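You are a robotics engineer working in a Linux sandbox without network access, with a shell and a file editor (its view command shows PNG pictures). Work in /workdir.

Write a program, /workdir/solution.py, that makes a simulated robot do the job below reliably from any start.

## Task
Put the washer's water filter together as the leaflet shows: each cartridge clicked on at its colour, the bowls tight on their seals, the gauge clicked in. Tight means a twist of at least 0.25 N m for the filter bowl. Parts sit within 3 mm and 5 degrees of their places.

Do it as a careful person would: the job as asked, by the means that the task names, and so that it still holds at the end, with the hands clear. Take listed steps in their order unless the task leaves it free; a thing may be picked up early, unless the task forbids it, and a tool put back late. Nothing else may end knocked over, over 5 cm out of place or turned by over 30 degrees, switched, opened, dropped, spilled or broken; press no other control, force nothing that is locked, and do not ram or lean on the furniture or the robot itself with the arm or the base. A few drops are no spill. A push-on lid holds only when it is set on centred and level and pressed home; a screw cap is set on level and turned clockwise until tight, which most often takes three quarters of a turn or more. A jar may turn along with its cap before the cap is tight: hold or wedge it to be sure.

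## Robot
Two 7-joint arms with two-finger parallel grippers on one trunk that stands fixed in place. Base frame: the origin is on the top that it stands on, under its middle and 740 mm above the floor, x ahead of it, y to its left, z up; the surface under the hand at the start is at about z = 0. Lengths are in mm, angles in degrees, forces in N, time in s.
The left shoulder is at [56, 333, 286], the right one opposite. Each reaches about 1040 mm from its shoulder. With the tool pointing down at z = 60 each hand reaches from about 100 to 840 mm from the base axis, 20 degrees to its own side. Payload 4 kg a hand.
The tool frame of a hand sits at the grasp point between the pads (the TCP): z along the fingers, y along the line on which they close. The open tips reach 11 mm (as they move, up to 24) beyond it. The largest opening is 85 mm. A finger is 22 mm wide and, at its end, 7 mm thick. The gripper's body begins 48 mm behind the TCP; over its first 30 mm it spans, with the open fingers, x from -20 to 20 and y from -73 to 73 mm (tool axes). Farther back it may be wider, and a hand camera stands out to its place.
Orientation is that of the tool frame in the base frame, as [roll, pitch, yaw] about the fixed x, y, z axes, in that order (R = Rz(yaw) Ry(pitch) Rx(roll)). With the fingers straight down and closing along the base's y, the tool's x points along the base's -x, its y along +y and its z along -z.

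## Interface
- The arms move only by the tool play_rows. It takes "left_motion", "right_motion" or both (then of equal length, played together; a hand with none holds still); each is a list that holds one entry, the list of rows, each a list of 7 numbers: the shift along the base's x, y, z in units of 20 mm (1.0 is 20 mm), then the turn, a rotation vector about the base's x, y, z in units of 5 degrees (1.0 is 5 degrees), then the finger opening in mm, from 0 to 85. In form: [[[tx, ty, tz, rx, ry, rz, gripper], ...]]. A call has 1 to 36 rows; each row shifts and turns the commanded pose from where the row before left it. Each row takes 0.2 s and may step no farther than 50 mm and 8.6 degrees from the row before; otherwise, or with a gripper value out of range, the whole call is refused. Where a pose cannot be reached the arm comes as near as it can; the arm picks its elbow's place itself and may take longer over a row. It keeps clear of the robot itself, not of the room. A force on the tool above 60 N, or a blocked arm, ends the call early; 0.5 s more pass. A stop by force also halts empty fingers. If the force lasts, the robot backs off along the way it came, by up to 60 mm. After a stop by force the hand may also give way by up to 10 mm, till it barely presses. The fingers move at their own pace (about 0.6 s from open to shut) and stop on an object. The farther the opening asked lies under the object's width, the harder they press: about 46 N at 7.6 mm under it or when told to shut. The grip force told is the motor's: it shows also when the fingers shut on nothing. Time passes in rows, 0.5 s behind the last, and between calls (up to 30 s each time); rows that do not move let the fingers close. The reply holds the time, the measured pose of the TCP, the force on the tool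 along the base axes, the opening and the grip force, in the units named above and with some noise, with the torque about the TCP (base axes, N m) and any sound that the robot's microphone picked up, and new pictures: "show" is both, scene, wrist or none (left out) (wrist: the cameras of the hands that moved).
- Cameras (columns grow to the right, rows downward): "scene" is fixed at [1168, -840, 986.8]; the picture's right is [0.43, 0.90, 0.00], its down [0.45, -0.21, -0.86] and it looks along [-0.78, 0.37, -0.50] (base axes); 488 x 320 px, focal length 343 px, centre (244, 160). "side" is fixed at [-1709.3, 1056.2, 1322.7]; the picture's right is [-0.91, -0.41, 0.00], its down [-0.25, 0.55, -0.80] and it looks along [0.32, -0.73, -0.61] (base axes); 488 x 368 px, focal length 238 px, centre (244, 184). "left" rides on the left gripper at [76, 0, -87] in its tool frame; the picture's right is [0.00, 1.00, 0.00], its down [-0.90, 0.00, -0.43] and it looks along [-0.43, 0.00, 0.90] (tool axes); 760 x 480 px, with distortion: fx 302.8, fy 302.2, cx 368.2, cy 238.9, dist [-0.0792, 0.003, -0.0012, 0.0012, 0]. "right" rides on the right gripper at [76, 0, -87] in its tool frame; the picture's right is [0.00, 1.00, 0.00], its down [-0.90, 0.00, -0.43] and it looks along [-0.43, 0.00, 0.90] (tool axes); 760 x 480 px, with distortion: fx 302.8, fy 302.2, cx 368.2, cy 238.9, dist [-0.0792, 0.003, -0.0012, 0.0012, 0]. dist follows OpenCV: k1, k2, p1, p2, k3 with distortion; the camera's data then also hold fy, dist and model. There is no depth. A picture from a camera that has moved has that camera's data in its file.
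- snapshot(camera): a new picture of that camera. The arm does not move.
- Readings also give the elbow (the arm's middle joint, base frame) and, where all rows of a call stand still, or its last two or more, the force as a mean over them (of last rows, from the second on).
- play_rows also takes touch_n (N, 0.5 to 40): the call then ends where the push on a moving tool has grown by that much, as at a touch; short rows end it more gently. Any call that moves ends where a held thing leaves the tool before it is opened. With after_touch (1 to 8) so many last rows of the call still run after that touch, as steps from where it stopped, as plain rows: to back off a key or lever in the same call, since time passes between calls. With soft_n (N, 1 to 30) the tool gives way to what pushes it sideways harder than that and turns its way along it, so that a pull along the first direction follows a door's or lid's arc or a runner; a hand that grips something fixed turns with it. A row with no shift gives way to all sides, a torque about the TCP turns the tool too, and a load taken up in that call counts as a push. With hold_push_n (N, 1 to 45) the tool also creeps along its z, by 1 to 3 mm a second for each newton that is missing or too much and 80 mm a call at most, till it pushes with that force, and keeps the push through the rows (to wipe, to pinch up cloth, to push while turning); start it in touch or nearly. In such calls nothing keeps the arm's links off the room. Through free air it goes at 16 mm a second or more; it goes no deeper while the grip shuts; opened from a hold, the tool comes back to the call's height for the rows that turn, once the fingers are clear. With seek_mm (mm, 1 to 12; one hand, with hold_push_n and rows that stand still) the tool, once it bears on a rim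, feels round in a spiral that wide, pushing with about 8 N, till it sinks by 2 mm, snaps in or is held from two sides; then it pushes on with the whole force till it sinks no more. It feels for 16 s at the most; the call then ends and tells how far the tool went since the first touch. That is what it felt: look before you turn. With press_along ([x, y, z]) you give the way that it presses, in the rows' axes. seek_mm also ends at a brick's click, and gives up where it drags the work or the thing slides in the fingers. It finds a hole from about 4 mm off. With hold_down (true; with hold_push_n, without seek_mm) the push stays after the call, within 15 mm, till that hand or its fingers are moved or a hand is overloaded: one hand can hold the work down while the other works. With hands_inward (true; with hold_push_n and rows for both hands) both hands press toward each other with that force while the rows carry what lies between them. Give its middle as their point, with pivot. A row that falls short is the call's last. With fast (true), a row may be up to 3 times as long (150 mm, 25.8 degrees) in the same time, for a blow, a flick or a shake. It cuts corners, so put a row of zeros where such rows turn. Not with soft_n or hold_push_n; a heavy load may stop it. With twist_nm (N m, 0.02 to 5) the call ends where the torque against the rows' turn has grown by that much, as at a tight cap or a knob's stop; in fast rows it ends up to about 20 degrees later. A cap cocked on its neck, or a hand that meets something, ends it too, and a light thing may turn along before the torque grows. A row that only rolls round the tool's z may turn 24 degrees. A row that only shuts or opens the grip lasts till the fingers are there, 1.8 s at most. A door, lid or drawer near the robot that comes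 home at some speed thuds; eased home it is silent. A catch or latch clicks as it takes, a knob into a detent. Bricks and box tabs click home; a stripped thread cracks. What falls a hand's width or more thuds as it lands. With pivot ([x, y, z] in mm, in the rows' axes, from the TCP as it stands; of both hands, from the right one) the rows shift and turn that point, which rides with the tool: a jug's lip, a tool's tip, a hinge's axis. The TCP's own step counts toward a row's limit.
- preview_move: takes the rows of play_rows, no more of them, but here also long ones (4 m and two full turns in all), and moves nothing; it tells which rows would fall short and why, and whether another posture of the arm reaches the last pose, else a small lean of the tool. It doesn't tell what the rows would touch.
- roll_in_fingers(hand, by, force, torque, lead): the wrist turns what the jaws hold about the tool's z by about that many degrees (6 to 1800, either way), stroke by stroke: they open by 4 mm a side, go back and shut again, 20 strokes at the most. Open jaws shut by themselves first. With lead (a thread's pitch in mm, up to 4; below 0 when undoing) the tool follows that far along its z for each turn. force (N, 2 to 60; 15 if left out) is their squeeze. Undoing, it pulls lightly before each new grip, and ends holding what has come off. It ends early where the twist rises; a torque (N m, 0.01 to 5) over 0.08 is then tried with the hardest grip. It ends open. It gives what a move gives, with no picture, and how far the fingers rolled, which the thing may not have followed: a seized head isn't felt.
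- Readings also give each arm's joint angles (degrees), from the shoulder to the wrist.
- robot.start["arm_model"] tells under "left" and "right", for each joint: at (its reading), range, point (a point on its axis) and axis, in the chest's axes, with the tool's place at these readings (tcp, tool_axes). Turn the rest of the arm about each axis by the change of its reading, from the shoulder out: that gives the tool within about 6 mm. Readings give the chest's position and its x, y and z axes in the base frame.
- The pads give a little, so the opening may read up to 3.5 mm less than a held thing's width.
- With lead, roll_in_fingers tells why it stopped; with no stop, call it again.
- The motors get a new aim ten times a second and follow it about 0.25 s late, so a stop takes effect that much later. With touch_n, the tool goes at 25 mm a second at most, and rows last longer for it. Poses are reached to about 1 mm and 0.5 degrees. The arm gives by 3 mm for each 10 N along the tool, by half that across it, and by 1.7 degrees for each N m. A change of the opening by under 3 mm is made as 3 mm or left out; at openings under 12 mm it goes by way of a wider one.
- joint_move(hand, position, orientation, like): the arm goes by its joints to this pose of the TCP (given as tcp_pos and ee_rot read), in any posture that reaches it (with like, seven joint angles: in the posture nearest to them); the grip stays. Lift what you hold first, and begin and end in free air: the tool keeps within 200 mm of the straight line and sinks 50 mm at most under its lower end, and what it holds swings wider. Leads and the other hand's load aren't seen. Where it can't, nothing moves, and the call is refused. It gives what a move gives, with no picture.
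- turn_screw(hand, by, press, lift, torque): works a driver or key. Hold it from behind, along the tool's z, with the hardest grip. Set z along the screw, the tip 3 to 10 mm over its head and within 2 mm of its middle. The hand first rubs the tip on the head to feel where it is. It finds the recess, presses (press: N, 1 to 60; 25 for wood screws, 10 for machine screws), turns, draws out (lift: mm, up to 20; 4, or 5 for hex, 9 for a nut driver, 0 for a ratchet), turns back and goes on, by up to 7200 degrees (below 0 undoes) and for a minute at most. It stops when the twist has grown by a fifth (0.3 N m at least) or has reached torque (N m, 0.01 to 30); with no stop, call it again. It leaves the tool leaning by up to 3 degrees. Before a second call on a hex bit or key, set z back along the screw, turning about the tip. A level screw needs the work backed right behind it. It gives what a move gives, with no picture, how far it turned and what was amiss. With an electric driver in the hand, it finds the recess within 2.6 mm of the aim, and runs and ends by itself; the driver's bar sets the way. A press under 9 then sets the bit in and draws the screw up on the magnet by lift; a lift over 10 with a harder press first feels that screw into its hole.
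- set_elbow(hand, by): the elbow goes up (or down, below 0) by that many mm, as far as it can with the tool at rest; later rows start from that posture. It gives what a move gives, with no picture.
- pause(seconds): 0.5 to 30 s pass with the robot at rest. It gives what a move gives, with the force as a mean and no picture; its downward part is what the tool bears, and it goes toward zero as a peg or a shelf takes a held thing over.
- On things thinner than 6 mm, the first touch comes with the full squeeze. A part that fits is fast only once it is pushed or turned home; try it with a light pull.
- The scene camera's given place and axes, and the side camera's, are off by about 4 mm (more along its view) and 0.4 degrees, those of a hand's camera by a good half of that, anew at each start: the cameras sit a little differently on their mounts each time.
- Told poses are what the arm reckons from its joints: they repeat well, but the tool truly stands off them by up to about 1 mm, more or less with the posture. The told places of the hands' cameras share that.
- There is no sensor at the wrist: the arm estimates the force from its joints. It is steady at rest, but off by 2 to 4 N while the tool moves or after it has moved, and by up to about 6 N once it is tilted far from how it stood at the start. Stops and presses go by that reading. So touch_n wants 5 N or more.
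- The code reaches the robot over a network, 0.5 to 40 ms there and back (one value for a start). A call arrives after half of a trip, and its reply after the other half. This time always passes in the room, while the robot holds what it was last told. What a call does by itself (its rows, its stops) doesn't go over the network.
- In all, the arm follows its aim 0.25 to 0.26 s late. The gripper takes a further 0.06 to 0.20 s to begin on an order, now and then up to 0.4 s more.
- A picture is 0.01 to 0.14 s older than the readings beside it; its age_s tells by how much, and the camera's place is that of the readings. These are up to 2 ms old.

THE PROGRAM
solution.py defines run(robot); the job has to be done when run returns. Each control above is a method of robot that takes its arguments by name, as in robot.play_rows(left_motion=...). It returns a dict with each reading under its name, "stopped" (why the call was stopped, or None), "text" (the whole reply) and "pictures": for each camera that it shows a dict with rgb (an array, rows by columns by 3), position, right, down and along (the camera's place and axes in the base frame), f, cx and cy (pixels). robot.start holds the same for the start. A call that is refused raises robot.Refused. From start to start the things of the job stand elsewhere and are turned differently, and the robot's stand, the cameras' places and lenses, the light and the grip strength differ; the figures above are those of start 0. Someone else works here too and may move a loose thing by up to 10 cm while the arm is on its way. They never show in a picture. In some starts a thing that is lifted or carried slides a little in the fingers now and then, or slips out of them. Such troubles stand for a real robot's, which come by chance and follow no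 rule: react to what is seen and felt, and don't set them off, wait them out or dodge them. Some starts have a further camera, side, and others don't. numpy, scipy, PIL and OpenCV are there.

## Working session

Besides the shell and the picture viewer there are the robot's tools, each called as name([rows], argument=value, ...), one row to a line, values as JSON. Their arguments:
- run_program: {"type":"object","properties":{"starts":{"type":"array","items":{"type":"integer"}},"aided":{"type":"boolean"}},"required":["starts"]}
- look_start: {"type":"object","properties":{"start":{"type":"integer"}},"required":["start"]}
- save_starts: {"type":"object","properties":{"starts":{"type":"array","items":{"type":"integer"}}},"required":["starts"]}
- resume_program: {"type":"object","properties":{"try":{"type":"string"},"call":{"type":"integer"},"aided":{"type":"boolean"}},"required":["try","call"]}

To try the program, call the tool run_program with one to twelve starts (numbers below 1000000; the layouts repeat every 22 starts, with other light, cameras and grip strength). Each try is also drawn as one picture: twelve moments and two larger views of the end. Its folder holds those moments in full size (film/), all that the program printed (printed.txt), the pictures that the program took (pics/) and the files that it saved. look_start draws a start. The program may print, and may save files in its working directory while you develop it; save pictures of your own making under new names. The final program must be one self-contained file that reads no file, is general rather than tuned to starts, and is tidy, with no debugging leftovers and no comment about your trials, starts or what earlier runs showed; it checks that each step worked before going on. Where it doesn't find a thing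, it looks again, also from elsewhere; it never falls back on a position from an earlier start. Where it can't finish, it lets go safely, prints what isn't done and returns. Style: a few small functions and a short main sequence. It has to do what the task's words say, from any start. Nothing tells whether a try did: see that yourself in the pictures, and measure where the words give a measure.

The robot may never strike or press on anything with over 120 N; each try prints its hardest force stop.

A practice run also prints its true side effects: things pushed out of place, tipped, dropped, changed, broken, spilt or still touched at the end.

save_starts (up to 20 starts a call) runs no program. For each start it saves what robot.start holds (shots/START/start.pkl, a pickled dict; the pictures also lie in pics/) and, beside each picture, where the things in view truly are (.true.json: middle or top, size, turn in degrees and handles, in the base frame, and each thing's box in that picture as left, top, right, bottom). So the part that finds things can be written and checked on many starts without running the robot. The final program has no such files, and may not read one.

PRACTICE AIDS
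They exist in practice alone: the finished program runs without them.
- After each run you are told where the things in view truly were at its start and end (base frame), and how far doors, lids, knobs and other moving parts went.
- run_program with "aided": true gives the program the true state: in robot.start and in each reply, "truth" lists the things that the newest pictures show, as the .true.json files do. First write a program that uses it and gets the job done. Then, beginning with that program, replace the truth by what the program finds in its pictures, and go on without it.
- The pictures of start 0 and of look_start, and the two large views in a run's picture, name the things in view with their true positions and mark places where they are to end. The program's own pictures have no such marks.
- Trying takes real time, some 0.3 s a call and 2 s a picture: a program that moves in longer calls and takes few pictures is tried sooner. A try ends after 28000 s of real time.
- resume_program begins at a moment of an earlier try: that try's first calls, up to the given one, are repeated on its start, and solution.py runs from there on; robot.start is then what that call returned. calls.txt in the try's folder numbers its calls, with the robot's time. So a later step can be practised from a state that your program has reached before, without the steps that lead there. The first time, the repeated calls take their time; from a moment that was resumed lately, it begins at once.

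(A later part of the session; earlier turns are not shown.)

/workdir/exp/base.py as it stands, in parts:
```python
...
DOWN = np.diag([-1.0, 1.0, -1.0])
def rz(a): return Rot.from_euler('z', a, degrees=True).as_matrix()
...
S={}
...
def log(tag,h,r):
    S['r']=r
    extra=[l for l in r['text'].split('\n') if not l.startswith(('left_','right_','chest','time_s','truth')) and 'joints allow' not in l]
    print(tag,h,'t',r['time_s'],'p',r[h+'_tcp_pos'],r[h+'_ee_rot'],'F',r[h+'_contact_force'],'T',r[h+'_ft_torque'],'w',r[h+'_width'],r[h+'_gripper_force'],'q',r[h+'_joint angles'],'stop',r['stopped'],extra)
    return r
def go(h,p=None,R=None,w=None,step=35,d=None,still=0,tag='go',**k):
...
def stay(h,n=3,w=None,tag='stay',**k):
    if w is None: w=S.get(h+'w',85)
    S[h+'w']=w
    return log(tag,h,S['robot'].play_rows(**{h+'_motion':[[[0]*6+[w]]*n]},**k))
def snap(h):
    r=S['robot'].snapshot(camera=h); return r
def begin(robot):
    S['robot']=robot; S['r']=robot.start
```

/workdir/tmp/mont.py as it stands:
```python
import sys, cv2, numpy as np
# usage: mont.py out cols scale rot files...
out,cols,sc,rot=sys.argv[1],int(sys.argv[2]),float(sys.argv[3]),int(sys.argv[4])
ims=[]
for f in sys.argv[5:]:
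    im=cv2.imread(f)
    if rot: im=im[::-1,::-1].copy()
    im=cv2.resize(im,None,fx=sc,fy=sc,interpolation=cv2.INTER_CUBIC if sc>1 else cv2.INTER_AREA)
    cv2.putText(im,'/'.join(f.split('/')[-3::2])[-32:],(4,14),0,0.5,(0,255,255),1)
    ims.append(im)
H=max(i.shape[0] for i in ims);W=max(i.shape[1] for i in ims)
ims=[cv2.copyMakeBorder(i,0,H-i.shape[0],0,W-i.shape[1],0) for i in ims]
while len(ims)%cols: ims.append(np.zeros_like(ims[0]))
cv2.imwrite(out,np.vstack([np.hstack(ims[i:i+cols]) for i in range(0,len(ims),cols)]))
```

run_program(starts=[25], aided=true)

```text
start 25: the program ran to its end; ended at 69 s after 42 calls; force stops 0; side effects: wf bowl0 is still touched; picture: runs/007_start25/film.png
truly, at the start (base frame, mm): filter head middle [269.0, -25.0, 30.0], turned -13.0 degrees; seal ring middle [257.0, 332.0, 19.0], turned -86.0 degrees; seal ring middle [262.0, 260.0, 19.0], turned -86.0 degrees; seal ring middle [268.0, 188.0, 19.0], turned -86.0 degrees; sediment cartridge middle [352.0, 267.0, 47.0], turned -86.0 degrees; filter bowl middle [368.0, -272.0, 53.0], turned -105.0 degrees; carbon cartridge middle [375.0, 330.0, 24.0], turned 49.0 degrees; filter bowl middle [343.0, -397.0, 35.0], turned -176.0 degrees; resin cartridge middle [373.0, 136.0, 21.0], turned -158.0 degrees; filter bowl middle [255.0, -344.0, 53.0], turned -105.0 degrees; pressure gauge middle [196.0, -313.0, 17.0], turned 78.0 degrees; filter leaflet middle [554.0, 33.0, 133.0], turned -93.0 degrees; seal board middle [307.0, 264.0, 9.0], turned -86.0 degrees; bowl board middle [311.0, -308.0, 11.0], turned -105.0 degrees
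truly, at the end (base frame, mm): filter head middle [269.0, -26.0, 30.0], turned -12.0 degrees; seal ring middle [257.0, 332.0, 19.0], turned -86.0 degrees; seal ring middle [262.0, 260.0, 19.0], turned -86.0 degrees; seal ring middle [193.0, 22.0, 38.0], turned -104.0 degrees; sediment cartridge middle [193.0, 22.0, 75.0], turned -69.0 degrees; filter bowl middle [194.0, 22.0, 101.0], turned -55.0 degrees; carbon cartridge middle [375.0, 330.0, 24.0], turned 49.0 degrees; filter bowl middle [332.0, -358.0, 35.0], turned 106.0 degrees; resin cartridge middle [373.0, 136.0, 21.0], turned -158.0 degrees; filter bowl middle [255.0, -344.0, 53.0], turned -105.0 degrees; pressure gauge middle [196.0, -313.0, 17.0], turned 78.0 degrees; seal board middle [307.0, 264.0, 9.0], turned -86.0 degrees; filter leaflet middle [554.0, 33.0, 133.0], turned -93.0 degrees; bowl board middle [311.0, -308.0, 11.0], turned -105.0 degrees; iron middle [140.0, 770.0, 215.0], turned 70.0 degrees
ed one ['the right tool went since the first touch: [-0.4, -1.0, -9.3]', 'stopped in row 3 (right hand): it sank and bears again, or is held from two sides; the commanded pose is now the measured one']
TRUTH [('sediment cartridge', [194.0, 22.0, 81.0], 1, -69.0)]
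stay right t 51.0 p [193.0, 22.9, 113.0] [179.6, 0.7, 167.0] F [-5.8, -9.4, 44.0] T [-0.53, 0.14, 0.19] w 31.6 43.5 q [65.4, 25.2, -5.7, 116.0, 4.9, 38.5, 92.7] stop None ['heard: snap']
TRUTH [('sediment cartridge', [193.0, 23.0, 75.0], 0, -69.0)]
stay right t 53.4 p [192.6, 21.6, 112.7] [179.7, 0.7, 167.1] F [0.2, 0.3, -0.5] T [0.03, 0.06, 0.21] w 60.5 0.0 q [65.2, 25.2, -5.9, 116.2, 5.1, 38.5, 92.5] stop None []
go [192.6  21.6 192.7] right t 54.5 p [194.2, 22.1, 174.1] [179.1, 0.6, 167.1] F [1.0, -0.5, -1.2] T [-0.01, 0.16, 0.04] w 60.5 0.0 q [63.3, 18.5, -7.7, 111.7, 3.9, 49.1, 93.9] stop None []
TRUTH [('sediment cartridge', [193.0, 22.0, 75.0], 0, -69.0)]
go [ 368 -272  220] right t 57.2 p [368.5, -272.4, 220.1] [-179.7, -0.2, 149.8] F [1.0, -0.2, -1.6] T [-0.09, 0.18, 0.15] w 85.3 0.0 q [20.2, 7.1, 10.9, 116.5, -1.5, 56.9, 141.2] stop None []
go [ 368.  -272.    96.5] right t 59.8 p [367.2, -272.0, 96.2] [-179.8, 0.3, 149.8] F [0.5, 0.0, -0.7] T [0.0, 0.04, 0.17] w 85.3 0.0 q [19.8, 21.5, 11.4, 128.6, -7.5, 30.4, 147.1] stop None []
stay right t 61.5 p [367.3, -272.3, 96.7] [179.9, 0.2, 149.9] F [1.7, -0.6, -1.5] T [0.06, 0.29, 0.09] w 53.7 44.0 q [19.2, 21.4, 11.0, 128.6, -7.8, 30.4, 147.7] stop None []
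go [ 367.3 -272.3  226.7] right t 63.9 p [367.7, -271.6, 225.9] [179.9, 0.2, 149.9] F [-0.3, 1.0, 0.0] T [-0.12, -0.06, 0.03] w 53.7 43.4 q [21.1, 6.2, 11.6, 116.4, -1.4, 57.4, 141.1] stop None []
TRUTH [('filter bowl', [368.0, -272.0, 182.0], 1, -105.0), ('filter bowl', [332.0, -358.0, 35.0], 90, 106.0), ('filter bowl', [255.0, -344.0, 53.0], 0, -105.0), ('bowl board', [311.0, -308.0, 11.0], 0, -105.0)]
go [193.2  22.3 226. ] right t 66.4 p [192.3, 22.8, 225.9] [180.0, 0.0, -159.8] F [-0.1, -0.7, -1.2] T [0.08, -0.04, 0.09] w 53.7 43.7 q [58.8, 15.2, -13.1, 105.3, 3.9, 60.1, 126.8] stop None []
go [193.2  22.3 145. ] right t 69.2 p [193.8, 21.3, 144.6] [179.9, -0.1, -159.9] F [0.1, 1.2, -0.8] T [-0.2, 0.01, 0.09] w 53.7 43.2 q [58.9, 22.3, -13.0, 113.4, 6.8, 45.0, 124.4] stop None []
TRUTH [('filter bowl', [194.0, 22.0, 101.0], 1, -55.0), ('filter bowl', [332.0, -358.0, 35.0], 90, 106.0), ('filter bowl', [255.0, -344.0, 53.0], 0, -105.0), ('bowl board', [311.0, -308.0, 11.0], 0, -105.0)]
```

```bash
cd /workdir; P=runs/007_start25/pics; sed -e 's/ q \[[^]]*\]//' runs/007_start25/printed.txt | cut -c1-330 | sed -n '9,32p'; tail -3 runs/007_start25/calls.txt; python3 tmp/mont.py tmp/a.png 3 0.7 1 $(ls $P/*_right.png | tail -n +3 )
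```

```text
go [187.6  -2.1 143.5] right t 16.3 p [187.6, -2.1, 143.2] [180.0, -0.1, 166.8] F [-0.4, -0.5, -0.9] T [0.12, -0.1, 0.02] w 6.1 42.3 stop None []
go [187.6  -2.1  79.5] right t 18.6 p [187.9, -2.2, 79.2] [-179.8, -0.1, 166.8] F [0.2, 0.3, -0.3] T [-0.09, 0.09, 0.08] w 6.1 42.4 stop None []
go [187.6  -2.1  79.5] right t 19.5 p [188.0, -2.0, 79.4] [-179.8, -0.1, 166.8] F [0.1, 0.2, -0.4] T [-0.08, 0.08, 0.08] w 6.1 42.0 stop None []
go [187.6  -2.1  79.5] right t 20.4 p [186.9, -1.7, 80.1] [-179.8, -0.1, 166.8] F [0.9, 0.2, 0.4] T [-0.07, 0.13, 0.12] w 6.1 42.0 stop None []
go [187.6  -2.1  79.5] right t 21.4 p [188.0, -2.2, 79.2] [-179.8, -0.1, 166.8] F [0.8, 0.0, 0.2] T [-0.07, 0.08, 0.07] w 6.1 41.9 stop None []
go [187.6  -2.1  79.5] right t 22.3 p [188.0, -2.2, 79.2] [-179.8, -0.1, 166.8] F [0.9, 0.0, 0.1] T [-0.07, 0.1, 0.08] w 6.1 42.4 stop None []
stay right t 23.8 p [187.0, -1.9, 79.2] [-179.8, -0.1, 166.8] F [0.6, -0.5, 0.3] T [0.01, 0.07, 0.08] w 13.9 0.1 stop None []
go [187.   -1.9 179.2] right t 24.9 p [187.8, -2.5, 180.4] [-180.0, -0.1, 166.8] F [1.5, 0.5, -0.2] T [-0.07, 0.13, 0.07] w 13.9 0.0 stop None []
TRUTH [('seal ring', [257.0, 332.0, 19.0], 0, -86.0), ('seal ring', [262.0, 260.0, 19.0], 0, -86.0), ('seal ring', [193.0, 23.0, 38.0], 0, -104.0)]
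go [352 267 170] right t 27.6 p [351.7, 266.7, 169.2] [-179.6, -0.1, 149.8] F [0.3, -0.3, -1.1] T [-0.03, -0.03, 0.1] w 60.5 0.1 stop None []
go [352 267  85] right t 29.6 p [351.4, 267.5, 85.7] [179.7, 0.2, 149.9] F [1.1, -0.4, -0.5] T [0.01, 0.22, 0.14] w 60.5 0.0 stop None []
stay right t 31.4 p [351.4, 267.4, 85.8] [179.7, 0.1, 150.2] F [1.1, -0.9, -0.8] T [0.03, 0.26, 0.05] w 31.6 43.8 stop None []
go [351.4 267.4 185.8] right t 33.3 p [352.4, 267.4, 186.3] [179.7, 0.1, 150.2] F [0.6, 0.6, -2.6] T [-0.18, 0.04, 0.03] w 31.6 43.6 stop None []
TRUTH [('sediment cartridge', [353.0, 267.0, 147.0], 0, -86.0)]
go [193.2  22.3 180. ] right t 35.7 p [192.4, 22.4, 178.8] [179.7, -0.2, 167.0] F [-0.2, 0.1, 0.3] T [-0.05, -0.05, 0.02] w 31.6 43.2 stop None []
go [195.2  22.3 141. ] right t 37.4 p [195.7, 22.3, 141.5] [179.9, 0.0, 167.1] F [-0.1, 0.3, -2.4] T [-0.1, 0.11, 0.13] w 31.6 43.6 stop None []
TRUTH [('sediment cartridge', [196.0, 23.0, 103.0], 1, -69.0)]
stay right t 48.8 p [193.8, 22.0, 119.9] [179.4, 0.6, 166.9] F [-0.6, -0.6, -0.4] T [0.13, 0.06, 0.16] w 31.6 43.9 stop stopped in row 3 (right hand): it sank and bears again, or is held from two sides; the commanded pose is now the measured one ['the right tool went since the first touch: [-0.4, -1.0, -9.3]', 'stopped in row 3 
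TRUTH [('sediment cartridge', [194.0, 22.0, 81.0], 1, -69.0)]
stay right t 51.0 p [193.0, 22.9, 113.0] [179.6, 0.7, 167.0] F [-5.8, -9.4, 44.0] T [-0.53, 0.14, 0.19] w 31.6 43.5 stop None ['heard: snap']
TRUTH [('sediment cartridge', [193.0, 23.0, 75.0], 0, -69.0)]
stay right t 53.4 p [192.6, 21.6, 112.7] [179.7, 0.7, 167.1] F [0.2, 0.3, -0.5] T [0.03, 0.06, 0.21] w 60.5 0.0 stop None []
go [192.6  21.6 192.7] right t 54.5 p [194.2, 22.1, 174.1] [179.1, 0.6, 167.1] F [1.0, -0.5, -1.2] T [-0.01, 0.16, 0.04] w 60.5 0.0 stop None []
TRUTH [('sediment cartridge', [193.0, 22.0, 75.0], 0, -69.0)]
40 66.4 s play_rows
41 69.2 s play_rows
42 69.2 s snapshot
```

View /workdir/tmp/a.png

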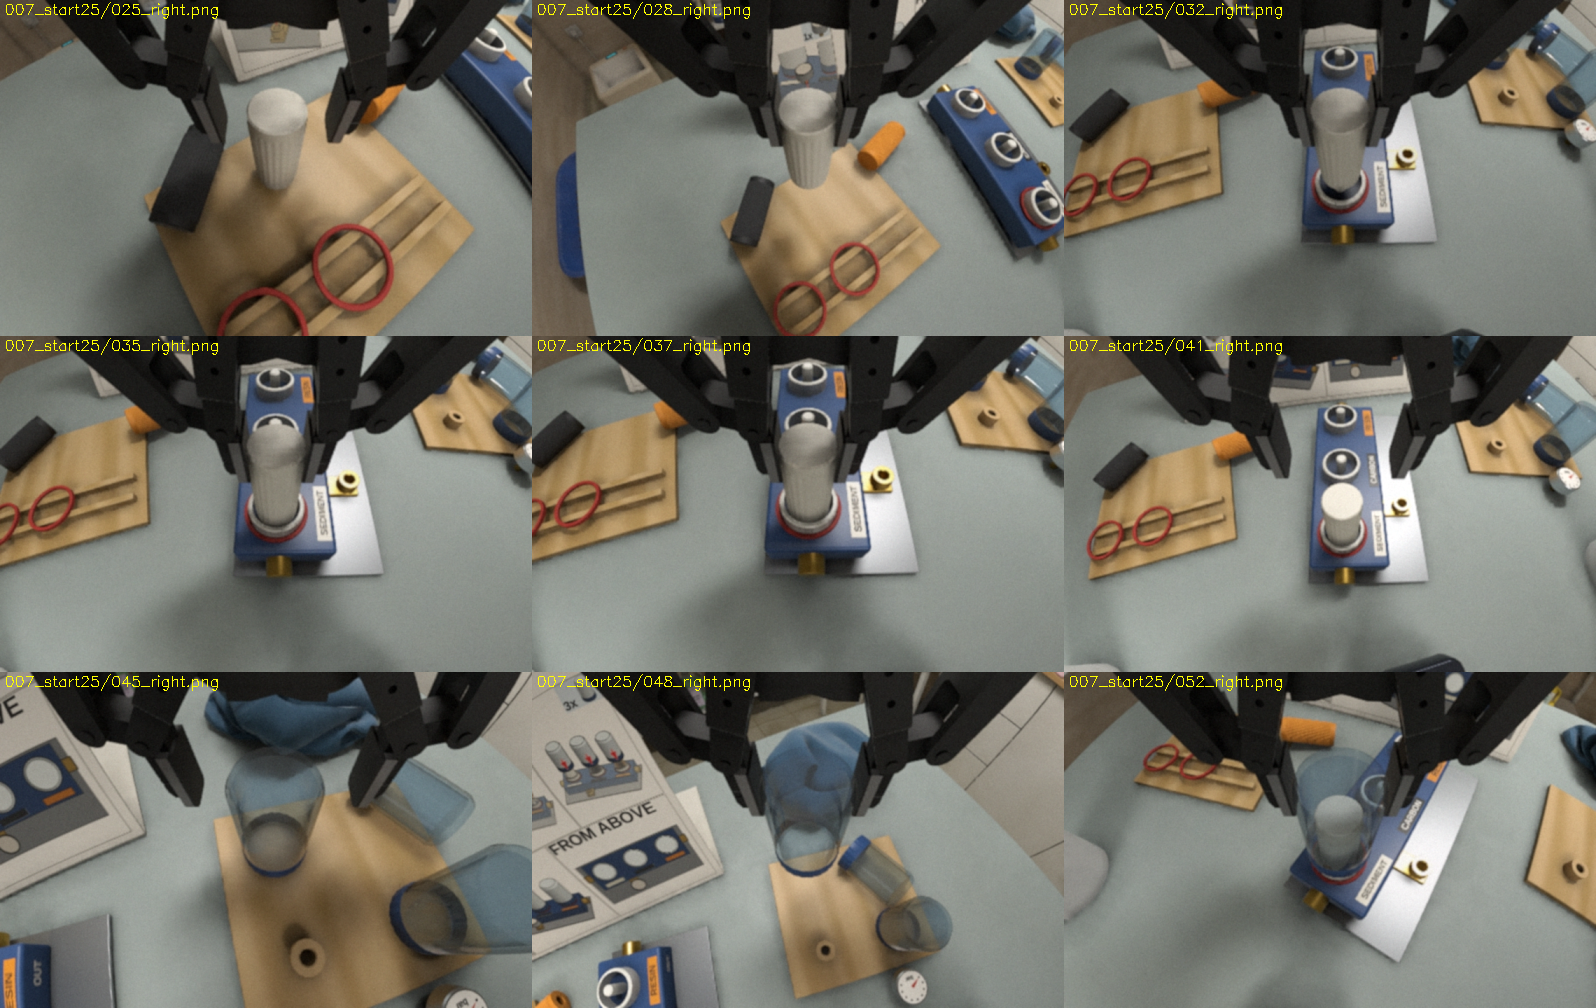

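```bash
cd /workdir
cat exp/base.py - > solution.py <<'E'
def tr(r,n): print('TRUTH',[(t['name'],t['centre'],t['tilt'],t['yaw']) for t in r['truth'] if n in t['name'] and t['centre'][1]>-100])
def roll(h,deg,step=15,**k):
    n=int(np.ceil(abs(deg)/step)); w=S[h+'w']
    return log('roll %g'%deg,h,S['robot'].play_rows(**{h+'_motion':[[[0,0,0,0,0,deg/n/5,w]]*n]},**k))
def run(robot):
    begin(robot); S['rightw']=0
    stay('right',3,hold_push_n=10,seek_mm=4); tr(snap('right'),'filter')
    stay('right',3)
    for i in range(5):
        roll('right',-50,hold_push_n=8,twist_nm=0.4); r=snap('right'); tr(r,'filter')
        if S['r']['stopped']: break
    stay('right',3)
    stay('right',3,w=66)
    stay('right',3)
    roll('right',250)
    stay('right',4,w=0); tr(snap('right'),'filter')
    for i in range(5):
        roll('right',-50,hold_push_n=8,twist_nm=0.4); r=snap('right'); tr(r,'filter')
        if S['r']['stopped']: break
    stay('right',3)
E
```

```text
(no output)
```

resume_program(try="007_start25", call=42, aided=true)

```text
start 25: the program ran to its end; ended at 107 s after 30 calls; force stops 0; side effects: wf bowl0 is still touched; picture: runs/008_start25/film.png
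truly, at the start (base frame, mm): filter head middle [269.0, -25.0, 30.0], turned -13.0 degrees; seal ring middle [257.0, 332.0, 19.0], turned -86.0 degrees; seal ring middle [262.0, 260.0, 19.0], turned -86.0 degrees; seal ring middle [268.0, 188.0, 19.0], turned -86.0 degrees; sediment cartridge middle [352.0, 267.0, 47.0], turned -86.0 degrees; filter bowl middle [368.0, -272.0, 53.0], turned -105.0 degrees; carbon cartridge middle [375.0, 330.0, 24.0], turned 49.0 degrees; filter bowl middle [343.0, -397.0, 35.0], turned -176.0 degrees; resin cartridge middle [373.0, 136.0, 21.0], turned -158.0 degrees; filter bowl middle [255.0, -344.0, 53.0], turned -105.0 degrees; pressure gauge middle [196.0, -313.0, 17.0], turned 78.0 degrees; filter leaflet middle [554.0, 33.0, 133.0], turned -93.0 degrees; seal board middle [307.0, 264.0, 9.0], turned -86.0 degrees; bowl board middle [311.0, -308.0, 11.0], turned -105.0 degrees
truly, at the end (base frame, mm): filter head middle [269.0, -24.0, 30.0], turned -12.0 degrees; seal ring middle [257.0, 332.0, 19.0], turned -86.0 degrees; seal ring middle [262.0, 260.0, 19.0], turned -86.0 degrees; seal ring middle [192.0, 23.0, 38.0], turned -103.0 degrees; sediment cartridge middle [192.0, 23.0, 75.0], turned -68.0 degrees; filter bowl middle [192.0, 23.0, 90.0], turned 165.0 degrees; carbon cartridge middle [375.0, 330.0, 24.0], turned 49.0 degrees; filter bowl middle [332.0, -358.0, 35.0], turned 106.0 degrees; resin cartridge middle [373.0, 136.0, 21.0], turned -158.0 degrees; filter bowl middle [255.0, -344.0, 53.0], turned -105.0 degrees; pressure gauge middle [196.0, -313.0, 17.0], turned 78.0 degrees; seal board middle [307.0, 264.0, 9.0], turned -86.0 degrees; filter leaflet middle [554.0, 33.0, 133.0], turned -93.0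 degrees; bowl board middle [311.0, -308.0, 11.0], turned -105.0 degrees; iron middle [140.0, 770.0, 215.0], turned 70.0 degrees
.5] [-180.0, 0.2, -50.0] F [-0.9, 0.9, -1.3] T [-0.16, -0.09, 0.14] w 66.0 0.1 q [102.3, 27.0, 45.3, 115.6, -26.1, 47.7, -92.1] stop None []
roll 250 right t 94.7 p [192.0, 22.0, 131.6] [179.8, 0.2, -160.0] F [1.3, 0.6, -0.8] T [-0.08, 0.28, 0.09] w 66.0 0.1 q [31.4, 34.4, -54.8, 113.6, 36.7, 50.8, 94.1] stop None []
stay right t 96.4 p [191.8, 22.5, 131.6] [179.7, 0.1, -160.0] F [1.4, 1.2, 0.0] T [-0.08, 0.24, 0.05] w 54.1 43.6 q [31.4, 34.5, -54.8, 113.5, 36.6, 50.8, 94.3] stop None []
TRUTH [('filter head', [269.0, -24.0, 30.0], 0, -12.0), ('filter bowl', [192.0, 23.0, 92.0], 0, 54.0), ('filter leaflet', [554.0, 33.0, 133.0], 0, -93.0)]
roll -50 right t 98.3 p [191.7, 22.5, 131.2] [179.8, 0.1, 150.1] F [-1.0, -3.9, 7.4] T [0.24, -0.08, 0.13] w 54.1 43.6 q [39.7, 29.2, -41.0, 113.7, 26.5, 46.4, 54.3] stop None []
TRUTH [('filter head', [269.0, -24.0, 30.0], 0, -12.0), ('filter bowl', [192.0, 23.0, 92.0], 0, 5.0), ('filter leaflet', [554.0, 33.0, 133.0], 0, -93.0)]
roll -50 right t 100.2 p [191.5, 22.5, 131.0] [179.8, 0.0, 100.1] F [-3.2, -1.3, 7.5] T [-0.26, -0.21, 0.11] w 54.1 44.1 q [49.3, 25.9, -27.2, 114.0, 17.1, 43.9, 13.5] stop None []
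TRUTH [('filter head', [269.0, -24.0, 30.0], 0, -12.0), ('filter bowl', [192.0, 23.0, 91.0], 0, -45.0), ('filter leaflet', [554.0, 33.0, 133.0], 0, -93.0)]
roll -50 right t 102.0 p [191.3, 22.6, 130.6] [179.7, 0.0, 50.0] F [-2.5, -1.5, 8.5] T [-0.32, -0.16, 0.14] w 54.1 43.7 q [59.3, 24.0, -13.7, 114.2, 8.5, 42.7, -28.1] stop None []
TRUTH [('filter head', [269.0, -24.0, 30.0], 0, -12.0), ('filter bowl', [192.0, 23.0, 91.0], 0, -95.0), ('filter leaflet', [554.0, 33.0, 133.0], 0, -93.0)]
roll -50 right t 103.9 p [191.2, 22.9, 130.1] [179.7, 0.1, -0.1] F [-1.8, -1.0, 6.4] T [-0.29, 0.13, 0.18] w 54.1 43.6 q [69.0, 23.3, -0.5, 114.4, 0.3, 42.6, -69.9] stop None []
TRUTH [('filter head', [269.0, -24.0, 30.0], 0, -12.0), ('filter bowl', [192.0, 23.0, 90.0], 0, -146.0), ('filter leaflet', [554.0, 33.0, 133.0], 0, -93.0)]
roll -50 right t 105.8 p [191.3, 23.1, 129.7] [179.7, 0.3, -49.8] F [-1.8, 0.9, 8.7] T [-0.14, 0.4, 0.09] w 54.1 43.5 q [78.4, 23.3, 12.3, 114.9, -7.7, 42.6, -111.2] stop None []
TRUTH [('filter head', [269.0, -24.0, 30.0], 0, -12.0), ('filter bowl', [192.0, 23.0, 90.0], 0, 165.0), ('filter leaflet', [554.0, 33.0, 133.0], 0, -93.0)]
stay right t 107.0 p [191.3, 23.1, 129.7] [179.7, 0.2, -49.8] F [-1.8, 0.9, 8.9] T [-0.16, 0.41, 0.07] w 54.1 43.8 q [78.4, 23.3, 12.3, 114.9, -7.7, 42.7, -111.2] stop None []
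```

```bash
cd /workdir; cut -c1-330 runs/008_start25/printed.txt | head -17; tail -3 runs/008_start25/calls.txt
cat exp/base.py - > solution.py <<'E'
def tr(r,n): print('TRUTH',[(t['name'],t['centre'],t['tilt'],t['yaw']) for t in r['truth'] if n in t['name'] and t['centre'][1]>-100 and 'leaf' not in t['name']])
def roll(h,deg,step=15,**k):
    n=int(np.ceil(abs(deg)/step)); w=S[h+'w']
    return log('roll %g'%deg,h,S['robot'].play_rows(**{h+'_motion':[[[0,0,0,0,0,deg/n/5,w]]*n]},**k))
def run(robot):
    begin(robot); S['rightw']=0
    for j in range(5):
        stay('right',3,w=66)
        roll('right',200)
        stay('right',4,w=0)
        for i in range(2):
            roll('right',-100,hold_push_n=8,twist_nm=0.4); r=snap('right'); tr(r,'filter')
            if S['r']['stopped']: break
        if S['r']['stopped']: break
    stay('right',3)
    for i in range(4):
        roll('right',-3,step=1,hold_push_n=15); stay('right',3); r=snap('right'); tr(r,'filter')
    stay('right',3,w=66)
    go('right',d=[0,0,80]); tr(snap('right'),'')
E
```

```text
stay right t 75.8 p [191.0, 22.5, 137.6] [180.0, 0.2, -160.0] F [-1.0, 0.8, -1.2] T [-0.03, 0.09, 0.21] w 53.7 43.2 q [59.3, 23.1, -13.5, 113.9, 7.9, 43.7, 122.5] stop stopped in row 3 (right hand): it sank and bears again, or is held from two sides; the commanded pose is now the measured one ['the right tool went since the firs
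TRUTH [('filter head', [269.0, -24.0, 30.0], 0, -12.0), ('filter bowl', [192.0, 23.0, 94.0], 0, -55.0), ('filter leaflet', [554.0, 33.0, 133.0], 0, -93.0)]
stay right t 76.9 p [191.0, 22.5, 137.6] [180.0, 0.2, -160.0] F [-1.7, 0.9, -1.5] T [-0.04, 0.08, 0.22] w 53.7 43.3 q [59.3, 23.1, -13.5, 113.9, 7.8, 43.7, 122.5] stop None []
roll -50 right t 78.8 p [191.0, 22.9, 137.2] [-180.0, 0.2, 150.0] F [-3.0, 0.9, 4.7] T [-0.18, 0.06, 0.09] w 53.7 43.6 q [68.0, 22.5, -2.1, 114.0, 1.4, 43.6, 79.1] stop None []
TRUTH [('filter head', [269.0, -24.0, 30.0], 0, -12.0), ('filter bowl', [192.0, 23.0, 94.0], 0, -105.0), ('filter leaflet', [554.0, 33.0, 133.0], 0, -93.0)]
roll -50 right t 80.7 p [191.6, 23.1, 136.9] [-179.9, 0.2, 99.9] F [-3.6, 1.5, 7.3] T [-0.25, -0.07, 0.06] w 53.7 43.8 q [76.4, 22.5, 9.3, 114.2, -5.1, 43.8, 35.7] stop None []
TRUTH [('filter head', [269.0, -24.0, 30.0], 0, -12.0), ('filter bowl', [192.0, 23.0, 93.0], 0, -156.0), ('filter leaflet', [554.0, 33.0, 133.0], 0, -93.0)]
roll -50 right t 82.5 p [191.8, 23.0, 136.5] [-179.9, 0.2, 49.9] F [-3.8, 1.4, 7.2] T [-0.2, -0.06, 0.21] w 53.7 43.6 q [84.9, 23.1, 20.8, 114.6, -11.7, 44.4, -7.4] stop None []
TRUTH [('filter head', [269.0, -24.0, 30.0], 0, -12.0), ('filter bowl', [192.0, 23.0, 93.0], 0, 154.0), ('filter leaflet', [554.0, 33.0, 133.0], 0, -93.0)]
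roll -50 right t 84.4 p [191.8, 22.7, 136.0] [-180.0, 0.2, -0.1] F [-2.5, 0.0, 5.7] T [-0.3, -0.08, 0.1] w 53.7 43.9 q [93.6, 24.5, 32.8, 115.1, -18.6, 45.5, -50.1] stop None []
TRUTH [('filter head', [269.0, -24.0, 30.0], 0, -12.0), ('filter bowl', [192.0, 23.0, 92.0], 0, 104.0), ('filter leaflet', [554.0, 33.0, 133.0], 0, -93.0)]
roll -50 right t 86.3 p [191.7, 22.5, 135.6] [-180.0, 0.2, -50.0] F [-5.2, -0.5, 9.3] T [-0.24, -0.13, 0.19] w 53.7 43.9 q [102.2, 27.0, 45.3, 115.6, -26.1, 47.7, -92.0] stop None []
TRUTH [('filter head', [269.0, -24.0, 30.0], 0, -12.0), ('filter bowl', [192.0, 23.0, 92.0], 0, 54.0), ('filter leaflet', [554.0, 33.0, 133.0], 0, -93.0)]
stay right t 87.5 p [191.7, 22.5, 135.6] [-180.0, 0.2, -50.0] F [-5.1, -0.4, 9.2] T [-0.26, -0.12, 0.2] w 53.7 43.5 q [102.2, 27.0, 45.3, 115.6, -26.2, 47.7, -92.0] stop None []
stay right t 89.4 p [191.7, 22.5, 135.5] [-180.0, 0.2, -50.0] F [-0.9, 0.9, -1.3] T [-0.17, -0.08, 0.14] w 66.0 0.0 q [102.3, 27.0, 45.3, 115.6, -26.1, 47.7, -92.1] stop None []
stay right t 90.5 p [191.7, 22.5, 135.5] [-180.0, 0.2, -50.0] F [-0.9, 0.9, -1.3] T [-0.16, -0.09, 0.14] w 66.0 0.1 q [102.3, 27.0, 45.3, 115.6, -26.1, 47.7, -92.1] stop None []
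roll 250 right t 94.7 p [192.0, 22.0, 131.6] [179.8, 0.2, -160.0] F [1.3, 0.6, -0.8] T [-0.08, 0.28, 0.09] w 66.0 0.1 q [31.4, 34.4, -54.8, 113.6, 36.7, 50.8, 94.1] stop None []
70 105.8 s play_rows
71 105.8 s snapshot
72 107.0 s play_rows
```

resume_program(try="008_start25", call=72, aided=true)

```text
start 25: the program ran to its end; ended at 161 s after 37 calls; force stops 0; side effects: none; picture: runs/009_start25/film.png
truly, at the start (base frame, mm): filter head middle [269.0, -25.0, 30.0], turned -13.0 degrees; seal ring middle [257.0, 332.0, 19.0], turned -86.0 degrees; seal ring middle [262.0, 260.0, 19.0], turned -86.0 degrees; seal ring middle [268.0, 188.0, 19.0], turned -86.0 degrees; sediment cartridge middle [352.0, 267.0, 47.0], turned -86.0 degrees; filter bowl middle [368.0, -272.0, 53.0], turned -105.0 degrees; carbon cartridge middle [375.0, 330.0, 24.0], turned 49.0 degrees; filter bowl middle [343.0, -397.0, 35.0], turned -176.0 degrees; resin cartridge middle [373.0, 136.0, 21.0], turned -158.0 degrees; filter bowl middle [255.0, -344.0, 53.0], turned -105.0 degrees; pressure gauge middle [196.0, -313.0, 17.0], turned 78.0 degrees; filter leaflet middle [554.0, 33.0, 133.0], turned -93.0 degrees; seal board middle [307.0, 264.0, 9.0], turned -86.0 degrees; bowl board middle [311.0, -308.0, 11.0], turned -105.0 degrees
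truly, at the end (base frame, mm): filter head middle [269.0, -25.0, 30.0], turned -12.0 degrees; seal ring middle [257.0, 332.0, 19.0], turned -86.0 degrees; seal ring middle [262.0, 260.0, 19.0], turned -86.0 degrees; seal ring middle [192.0, 22.0, 38.0], turned -104.0 degrees; sediment cartridge middle [192.0, 22.0, 75.0], turned -68.0 degrees; filter bowl middle [192.0, 22.0, 85.0], turned -60.0 degrees; carbon cartridge middle [375.0, 330.0, 24.0], turned 49.0 degrees; filter bowl middle [332.0, -358.0, 35.0], turned 106.0 degrees; resin cartridge middle [373.0, 136.0, 21.0], turned -158.0 degrees; filter bowl middle [255.0, -344.0, 53.0], turned -105.0 degrees; pressure gauge middle [196.0, -313.0, 17.0], turned 78.0 degrees; seal board middle [307.0, 264.0, 9.0], turned -86.0 degrees; filter leaflet middle [554.0, 33.0, 133.0], turned -93.0 degrees; bowl board middle [311.0, -308.0, 11.0], turned -105.0 degrees; iron middle [140.0, 770.0, 215.0], turned 70.0 degrees
 113.4] [179.9, 0.1, -35.4] F [-1.5, -6.7, 16.4] T [-0.12, 0.0, 0.74] w 54.1 43.8 q [72.9, 25.0, 4.8, 116.0, -3.4, 39.2, -101.3] stop None []
TRUTH [('filter head', [269.0, -24.0, 30.0], 0, -12.0), ('filter bowl', [192.0, 22.0, 85.0], 0, -59.0)]
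roll -3 right t 152.0 p [191.0, 22.4, 113.0] [180.0, 0.0, -37.9] F [-0.7, -7.0, 14.6] T [-0.05, -0.04, 0.87] w 53.7 42.7 q [73.7, 25.0, 5.6, 116.1, -3.7, 39.1, -103.5] stop None []
stay right t 153.1 p [191.0, 22.4, 113.0] [179.9, -0.1, -38.2] F [-0.9, -6.8, 14.7] T [-0.07, 0.02, 0.85] w 53.7 42.4 q [73.8, 25.0, 5.7, 116.0, -3.8, 39.2, -103.8] stop None []
TRUTH [('filter head', [269.0, -24.0, 30.0], 0, -12.0), ('filter bowl', [192.0, 22.0, 85.0], 0, -60.0)]
roll -3 right t 154.3 p [190.8, 22.7, 112.4] [-180.0, 0.1, -41.0] F [-0.5, -4.9, 13.0] T [-0.01, -0.11, 0.7] w 53.7 41.1 q [74.2, 25.0, 6.4, 116.2, -4.5, 38.9, -105.9] stop None []
stay right t 155.4 p [190.8, 22.7, 112.4] [-180.0, 0.1, -41.3] F [-0.5, -4.9, 12.7] T [0.04, 0.03, 0.55] w 53.7 41.2 q [74.2, 25.0, 6.5, 116.2, -4.6, 38.9, -106.1] stop None []
TRUTH [('filter head', [269.0, -24.0, 30.0], 0, -12.0), ('filter bowl', [192.0, 22.0, 85.0], 0, -60.0)]
roll -3 right t 156.6 p [190.7, 22.8, 111.9] [-180.0, 0.3, -44.1] F [-0.9, -5.0, 16.3] T [-0.05, 0.04, 0.81] w 53.0 38.8 q [74.6, 25.1, 7.2, 116.3, -5.3, 38.8, -108.1] stop None []
stay right t 157.7 p [190.6, 22.8, 111.7] [-180.0, 0.4, -44.6] F [-0.9, -4.7, 13.4] T [0.17, 0.14, 0.71] w 52.7 38.3 q [74.6, 25.1, 7.2, 116.4, -5.5, 38.7, -108.4] stop None []
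TRUTH [('filter head', [269.0, -24.0, 30.0], 0, -12.0), ('filter bowl', [192.0, 22.0, 85.0], 0, -60.0)]
stay right t 159.5 p [190.5, 22.3, 111.6] [-180.0, 0.4, -44.6] F [-0.4, 0.3, -0.2] T [-0.01, 0.05, 0.13] w 66.0 0.1 q [74.7, 25.0, 7.3, 116.5, -5.4, 38.6, -108.4] stop None []
go [190.5  22.3 191.6] right t 160.8 p [190.4, 23.5, 186.1] [-180.0, 0.4, -45.4] F [-0.2, 0.6, 0.0] T [-0.2, -0.02, 0.17] w 66.0 0.1 q [75.9, 17.4, 8.5, 110.3, -3.6, 52.4, -111.1] stop None []
TRUTH [('filter head', [269.0, -25.0, 30.0], 0, -12.0), ('seal ring', [257.0, 332.0, 19.0], 0, -86.0), ('seal ring', [262.0, 260.0, 19.0], 0, -86.0), ('seal ring', [192.0, 22.0, 38.0], 0, -104.0), ('sediment cartridge', [192.0, 22.0, 75.0], 0, -68.0), ('filter bowl', [192.0, 22.0, 85.0], 0, -60.0), ('carbon cartridge', [375.0, 330.0, 24.0], 90, 49.0), ('resin cartridge', [373.0, 136.0, 21.0], 83, -158.0), ('seal board', [307.0, 264.0, 9.0], 0, -86.0), ('iron', [140.0, 770.0, 215.0], 0, 70.0)]
```

```bash
cd /workdir; sed -e 's/ q \[[^]]*\]//' runs/009_start25/printed.txt | cut -c1-330; tail -1 runs/009_start25/calls.txt
```

```text
stay right t 108.7 p [191.3, 23.2, 129.8] [179.7, 0.2, -49.8] F [0.5, 0.6, 0.1] T [-0.03, 0.13, 0.05] w 66.0 0.1 stop None []
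roll 200 right t 112.1 p [192.2, 22.6, 126.0] [179.9, 0.1, 150.0] F [-0.5, 0.3, -1.3] T [-0.13, -0.11, 0.13] w 66.0 0.1 stop None []
stay right t 113.8 p [192.1, 22.3, 126.1] [180.0, 0.1, 150.2] F [-0.4, 0.1, -1.4] T [-0.11, -0.09, 0.12] w 53.0 43.6 stop None []
roll -100 right t 117.0 p [191.0, 22.3, 125.2] [179.9, 0.1, 50.2] F [-2.3, -1.1, 7.9] T [-0.12, -0.05, 0.21] w 53.0 43.4 stop None []
TRUTH [('filter head', [269.0, -24.0, 30.0], 0, -12.0), ('filter bowl', [192.0, 23.0, 89.0], 0, 65.0)]
roll -100 right t 120.1 p [191.1, 23.5, 124.7] [179.9, 0.1, -49.8] F [-2.1, -0.4, 7.6] T [-0.16, 0.1, 0.28] w 53.0 43.4 stop None []
TRUTH [('filter head', [269.0, -24.0, 30.0], 0, -12.0), ('filter bowl', [192.0, 23.0, 88.0], 0, -35.0)]
stay right t 122.1 p [191.1, 23.5, 124.7] [179.9, 0.1, -49.9] F [0.3, 0.3, -1.4] T [-0.01, 0.09, 0.27] w 66.0 0.2 stop None []
roll 200 right t 125.6 p [192.8, 22.1, 120.5] [-179.9, 0.1, 150.1] F [1.5, 1.0, -2.0] T [-0.23, 0.15, 0.02] w 66.0 0.0 stop None []
stay right t 127.4 p [192.4, 22.5, 120.5] [-179.9, -0.1, 150.1] F [-0.1, 2.5, -2.2] T [-0.37, 0.0, 0.16] w 54.1 43.8 stop None []
roll -100 right t 130.5 p [191.1, 22.3, 119.5] [-180.0, -0.1, 50.2] F [-0.9, -0.2, 5.1] T [-0.27, 0.12, 0.14] w 54.1 43.1 stop None []
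TRUTH [('filter head', [269.0, -24.0, 30.0], 0, -12.0), ('filter bowl', [192.0, 23.0, 87.0], 0, -135.0)]
roll -100 right t 133.6 p [191.0, 23.8, 118.9] [180.0, 0.0, -49.9] F [-2.2, -0.6, 6.7] T [-0.09, 0.02, 0.1] w 54.1 43.4 stop None []
TRUTH [('filter head', [269.0, -24.0, 30.0], 0, -12.0), ('filter bowl', [192.0, 23.0, 87.0], 0, 125.0)]
stay right t 135.4 p [191.0, 23.8, 119.0] [-179.9, 0.0, -50.0] F [-0.2, -0.7, -1.8] T [0.22, 0.04, 0.14] w 66.0 0.0 stop None []
roll 200 right t 138.8 p [192.4, 22.1, 114.8] [179.9, 0.2, 150.4] F [-0.7, -0.3, -0.2] T [-0.07, -0.02, 0.11] w 66.0 0.0 stop None []
stay right t 140.6 p [192.3, 22.2, 114.8] [179.9, 0.2, 150.1] F [-0.3, -2.8, 4.4] T [0.24, 0.23, 0.23] w 54.1 43.5 stop None []
roll -100 right t 143.7 p [191.0, 21.8, 114.1] [179.8, 0.1, 50.1] F [-2.6, -3.5, 5.5] T [0.01, -0.14, -0.1] w 54.1 43.7 stop None []
TRUTH [('filter head', [269.0, -24.0, 30.0], 0, -12.0), ('filter bowl', [192.0, 22.0, 86.0], 0, 24.0)]
roll -100 right t 147.4 p [191.2, 22.3, 113.5] [179.8, 0.3, -34.3] F [-0.1, -2.7, 0.7] T [-0.02, 0.12, -0.35] w 54.1 43.0 stop stopped in row 7 (right hand): the torque grew by the amount asked; the commanded pose is now the measured one ['stopped in row 7 (right hand): the torque grew by the amount asked; the commanded pose is 
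TRUTH [('filter head', [269.0, -24.0, 30.0], 0, -12.0), ('filter bowl', [192.0, 22.0, 85.0], 0, -59.0)]
stay right t 148.6 p [191.2, 22.2, 113.5] [179.8, 0.2, -33.8] F [-0.6, -2.5, -1.1] T [-0.02, -0.11, 0.07] w 54.1 43.4 stop None []
roll -3 right t 149.7 p [191.1, 22.3, 113.4] [179.9, 0.1, -35.1] F [-0.8, -7.1, 16.5] T [-0.11, -0.04, 0.78] w 54.1 43.4 stop None []
stay right t 150.8 p [191.1, 22.3, 113.4] [179.9, 0.1, -35.4] F [-1.5, -6.7, 16.4] T [-0.12, 0.0, 0.74] w 54.1 43.8 stop None []
TRUTH [('filter head', [269.0, -24.0, 30.0], 0, -12.0), ('filter bowl', [192.0, 22.0, 85.0], 0, -59.0)]
roll -3 right t 152.0 p [191.0, 22.4, 113.0] [180.0, 0.0, -37.9] F [-0.7, -7.0, 14.6] T [-0.05, -0.04, 0.87] w 53.7 42.7 stop None []
stay right t 153.1 p [191.0, 22.4, 113.0] [179.9, -0.1, -38.2] F [-0.9, -6.8, 14.7] T [-0.07, 0.02, 0.85] w 53.7 42.4 stop None []
TRUTH [('filter head', [269.0, -24.0, 30.0], 0, -12.0), ('filter bowl', [192.0, 22.0, 85.0], 0, -60.0)]
roll -3 right t 154.3 p [190.8, 22.7, 112.4] [-180.0, 0.1, -41.0] F [-0.5, -4.9, 13.0] T [-0.01, -0.11, 0.7] w 53.7 41.1 stop None []
stay right t 155.4 p [190.8, 22.7, 112.4] [-180.0, 0.1, -41.3] F [-0.5, -4.9, 12.7] T [0.04, 0.03, 0.55] w 53.7 41.2 stop None []
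TRUTH [('filter head', [269.0, -24.0, 30.0], 0, -12.0), ('filter bowl', [192.0, 22.0, 85.0], 0, -60.0)]
roll -3 right t 156.6 p [190.7, 22.8, 111.9] [-180.0, 0.3, -44.1] F [-0.9, -5.0, 16.3] T [-0.05, 0.04, 0.81] w 53.0 38.8 stop None []
stay right t 157.7 p [190.6, 22.8, 111.7] [-180.0, 0.4, -44.6] F [-0.9, -4.7, 13.4] T [0.17, 0.14, 0.71] w 52.7 38.3 stop None []
TRUTH [('filter head', [269.0, -24.0, 30.0], 0, -12.0), ('filter bowl', [192.0, 22.0, 85.0], 0, -60.0)]
stay right t 159.5 p [190.5, 22.3, 111.6] [-180.0, 0.4, -44.6] F [-0.4, 0.3, -0.2] T [-0.01, 0.05, 0.13] w 66.0 0.1 stop None []
go [190.5  22.3 191.6] right t 160.8 p [190.4, 23.5, 186.1] [-180.0, 0.4, -45.4] F [-0.2, 0.6, 0.0] T [-0.2, -0.02, 0.17] w 66.0 0.1 stop None []
TRUTH [('filter head', [269.0, -25.0, 30.0], 0, -12.0), ('seal ring', [257.0, 332.0, 19.0], 0, -86.0), ('seal ring', [262.0, 260.0, 19.0], 0, -86.0), ('seal ring', [192.0, 22.0, 38.0], 0, -104.0), ('sediment cartridge', [192.0, 22.0, 75.0], 0, -68.0), ('filter bowl', [192.0, 22.0, 85.0], 0, -60.0), ('carbon cartridge', [375.0, 3
109 160.8 s snapshot
```

```bash
cd /workdir
cat exp/base.py - > solution.py <<'E'
def tr(r,n): print('TRUTH',[(t['name'],t['centre'],t['tilt'],t['yaw']) for t in r['truth'] if n in t['name'] ])
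def run(robot):
    begin(robot); S['rightw']=85
    N=lambda k,y=0: np.array([275.6,3.8])+rz(-12.2)[:2,:2]@[85*k,y]
    go('right',[300,-100,300]); go('right',[450,-350,330],rz(90)@DOWN); go('right',[500,-450,330],rz(0)@DOWN)
    go('left',[380,200,300],rz(-120)@DOWN)
    go('left',[300,-100,250],rz(-240)@DOWN)
    R=rz(-282)@DOWN
    go('left',[196,-313,200],rz(-240)@DOWN,w=60)
    go('left',[196,-313,100]); snap('left')
    go('left',[196,-313,41],step=10,still=1); snap('left')
    stay('left',4,w=0); snap('left')
    go('left',d=[0,0,130],step=15); tr(snap('left'),'gauge')
    go('left',[*N(-.5,-75),170],R)
    go('left',[*(N(-.5,-75)+[1.5,0]),70],step=10,still=2); tr(snap('left'),'gauge')
    stay('left',3,hold_push_n=20,seek_mm=5); tr(snap('left'),'gauge')
    stay('left',8,hold_push_n=45); tr(snap('left'),'gauge')
    stay('left',3,w=60)
    go('left',d=[0,0,120]); tr(snap('left'),'gauge')
    stay('left',3)
E
```

```text
(no output)
```

resume_program(try="009_start25", call=109, aided=true)

```text
start 25: the program ran to its end; ended at 212 s after 25 calls; force stops 0; side effects: none; picture: runs/010_start25/film.png
truly, at the start (base frame, mm): filter head middle [269.0, -25.0, 30.0], turned -13.0 degrees; seal ring middle [257.0, 332.0, 19.0], turned -86.0 degrees; seal ring middle [262.0, 260.0, 19.0], turned -86.0 degrees; seal ring middle [268.0, 188.0, 19.0], turned -86.0 degrees; sediment cartridge middle [352.0, 267.0, 47.0], turned -86.0 degrees; filter bowl middle [368.0, -272.0, 53.0], turned -105.0 degrees; carbon cartridge middle [375.0, 330.0, 24.0], turned 49.0 degrees; filter bowl middle [343.0, -397.0, 35.0], turned -176.0 degrees; resin cartridge middle [373.0, 136.0, 21.0], turned -158.0 degrees; filter bowl middle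 [255.0, -344.0, 53.0], turned -105.0 degrees; pressure gauge middle [196.0, -313.0, 17.0], turned 78.0 degrees; filter leaflet middle [554.0, 33.0, 133.0], turned -93.0 degrees; seal board middle [307.0, 264.0, 9.0], turned -86.0 degrees; bowl board middle [311.0, -308.0, 11.0], turned -105.0 degrees
truly, at the end (base frame, mm): filter head middle [269.0, -25.0, 30.0], turned -12.0 degrees; seal ring middle [262.0, 260.0, 19.0], turned -86.0 degrees; seal ring middle [192.0, 22.0, 38.0], turned -104.0 degrees; sediment cartridge middle [192.0, 22.0, 75.0], turned -68.0 degrees; filter bowl middle [192.0, 22.0, 85.0], turned -60.0 degrees; carbon cartridge middle [375.0, 330.0, 24.0], turned 49.0 degrees; filter bowl middle [332.0, -358.0, 35.0], turned 106.0 degrees; resin cartridge middle [373.0, 136.0, 21.0], turned -158.0 degrees; filter bowl middle [255.0, -344.0, 53.0], turned -105.0 degrees; pressure gauge middle [196.0, -313.0, 17.0], turned 78.0 degrees; bowl board middle [311.0, -308.0, 11.0], turned -105.0 degrees; blue shorts middle [539.0, -399.0, 33.0], its own corners (two of the hem, then the upper outer ends) [[493.0, -389.0, 1.0], [502.0, -519.0, 1.0], [607.0, -517.0, 6.0], [632.0, -369.0, 2.0]], the middle of its top edge [559.0, -475.0, 1.0], 18% lying open; filter leaflet middle [554.0, 33.0, 133.0], turned -93.0 degrees; seal board middle [307.0, 264.0, 9.0], turned -86.0 degrees
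eft t 178.8 p [235.9, -231.5, 218.3] [179.9, 0.2, -60.1] F [0.0, 0.7, -0.6] T [-0.3, -0.06, -0.08] w 60.5 0.2 q [-95.3, -45.1, -147.3, 59.9, -22.9, 81.0, 3.7] stop None ['left hand out of reach, approached as far as the arm can: row 1 (row 1: the arm would meet the other arm; short by 10.0 mm and 0.0 degrees)']
stay left t 181.0 p [235.9, -231.5, 218.3] [179.9, 0.2, -60.1] F [-0.1, 0.7, -0.6] T [-0.3, -0.05, -0.08] w 0.0 31.9 q [-95.3, -45.0, -147.3, 59.9, -22.9, 81.0, 3.7] stop None []
go [ 235.9 -231.5  348.3] left t 181.9 p [235.6, -231.7, 238.9] [179.9, 0.2, -60.1] F [2.0, 3.1, -0.7] T [-0.47, 0.31, -0.04] w 0.0 32.5 q [-95.5, -44.4, -146.7, 57.3, -22.8, 84.1, 3.3] stop None ['left hand out of reach, approached as far as the arm can: row 2 (row 2: the arm would meet the other arm; short by 8.0 mm and 0.0 degrees)']
TRUTH [('pressure gauge', [196.0, -313.0, 17.0], 0, 78.0)]
go [218.2 -60.5 170. ] left t 183.7 p [217.6, -60.2, 169.9] [-180.0, -0.5, -102.1] F [1.1, 1.6, -0.4] T [-0.28, 0.12, 0.05] w 0.0 32.3 q [-93.5, -26.3, -149.2, 103.2, -16.7, 54.6, 53.6] stop None []
go [219.7 -60.5  70. ] left t 186.6 p [220.2, -60.4, 69.3] [-180.0, -0.4, -101.9] F [0.8, 3.5, -0.6] T [-0.75, 0.05, -0.13] w 0.0 32.4 q [-97.9, -36.4, -154.2, 109.4, -24.4, 39.4, 60.4] stop None []
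TRUTH [('pressure gauge', [196.0, -313.0, 17.0], 0, 78.0)]
stay left t 205.0 p [220.5, -61.6, 47.8] [179.8, 0.0, -101.8] F [-0.8, 6.1, 8.6] T [-0.35, 0.28, -0.24] w 0.0 32.2 q [-98.5, -39.2, -155.0, 109.7, -26.6, 37.1, 62.1] stop None ['the left tool went since the first touch: [0.4, -0.7, 0.0]']
TRUTH [('pressure gauge', [196.0, -313.0, 17.0], 0, 78.0)]
stay left t 207.1 p [220.5, -61.6, 47.8] [179.9, -0.1, -101.8] F [-5.3, 14.9, 44.4] T [-0.03, 0.28, -0.24] w 0.0 33.8 q [-98.3, -39.2, -154.7, 109.7, -26.9, 37.1, 62.3] stop None []
TRUTH [('pressure gauge', [196.0, -313.0, 17.0], 0, 78.0)]
stay left t 209.2 p [220.5, -61.6, 47.9] [179.9, 0.0, -101.7] F [0.2, 1.3, 0.8] T [-0.2, 0.03, 0.05] w 59.8 0.0 q [-98.1, -39.2, -154.4, 109.6, -27.0, 37.2, 62.3] stop None []
go [220.5 -61.6 167.9] left t 210.5 p [221.1, -63.0, 148.7] [179.9, -0.1, -101.7] F [0.9, 1.1, -1.5] T [-0.37, 0.21, -0.17] w 59.8 0.1 q [-93.4, -29.2, -148.2, 103.7, -19.1, 52.5, 55.5] stop None []
TRUTH [('pressure gauge', [196.0, -313.0, 17.0], 0, 78.0)]
stay left t 211.7 p [221.2, -63.0, 148.2] [179.9, 0.0, -101.7] F [0.5, 0.9, -1.1] T [-0.33, 0.13, -0.21] w 59.8 0.1 q [-93.4, -29.3, -148.2, 103.6, -19.1, 52.5, 55.5] stop None []
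```

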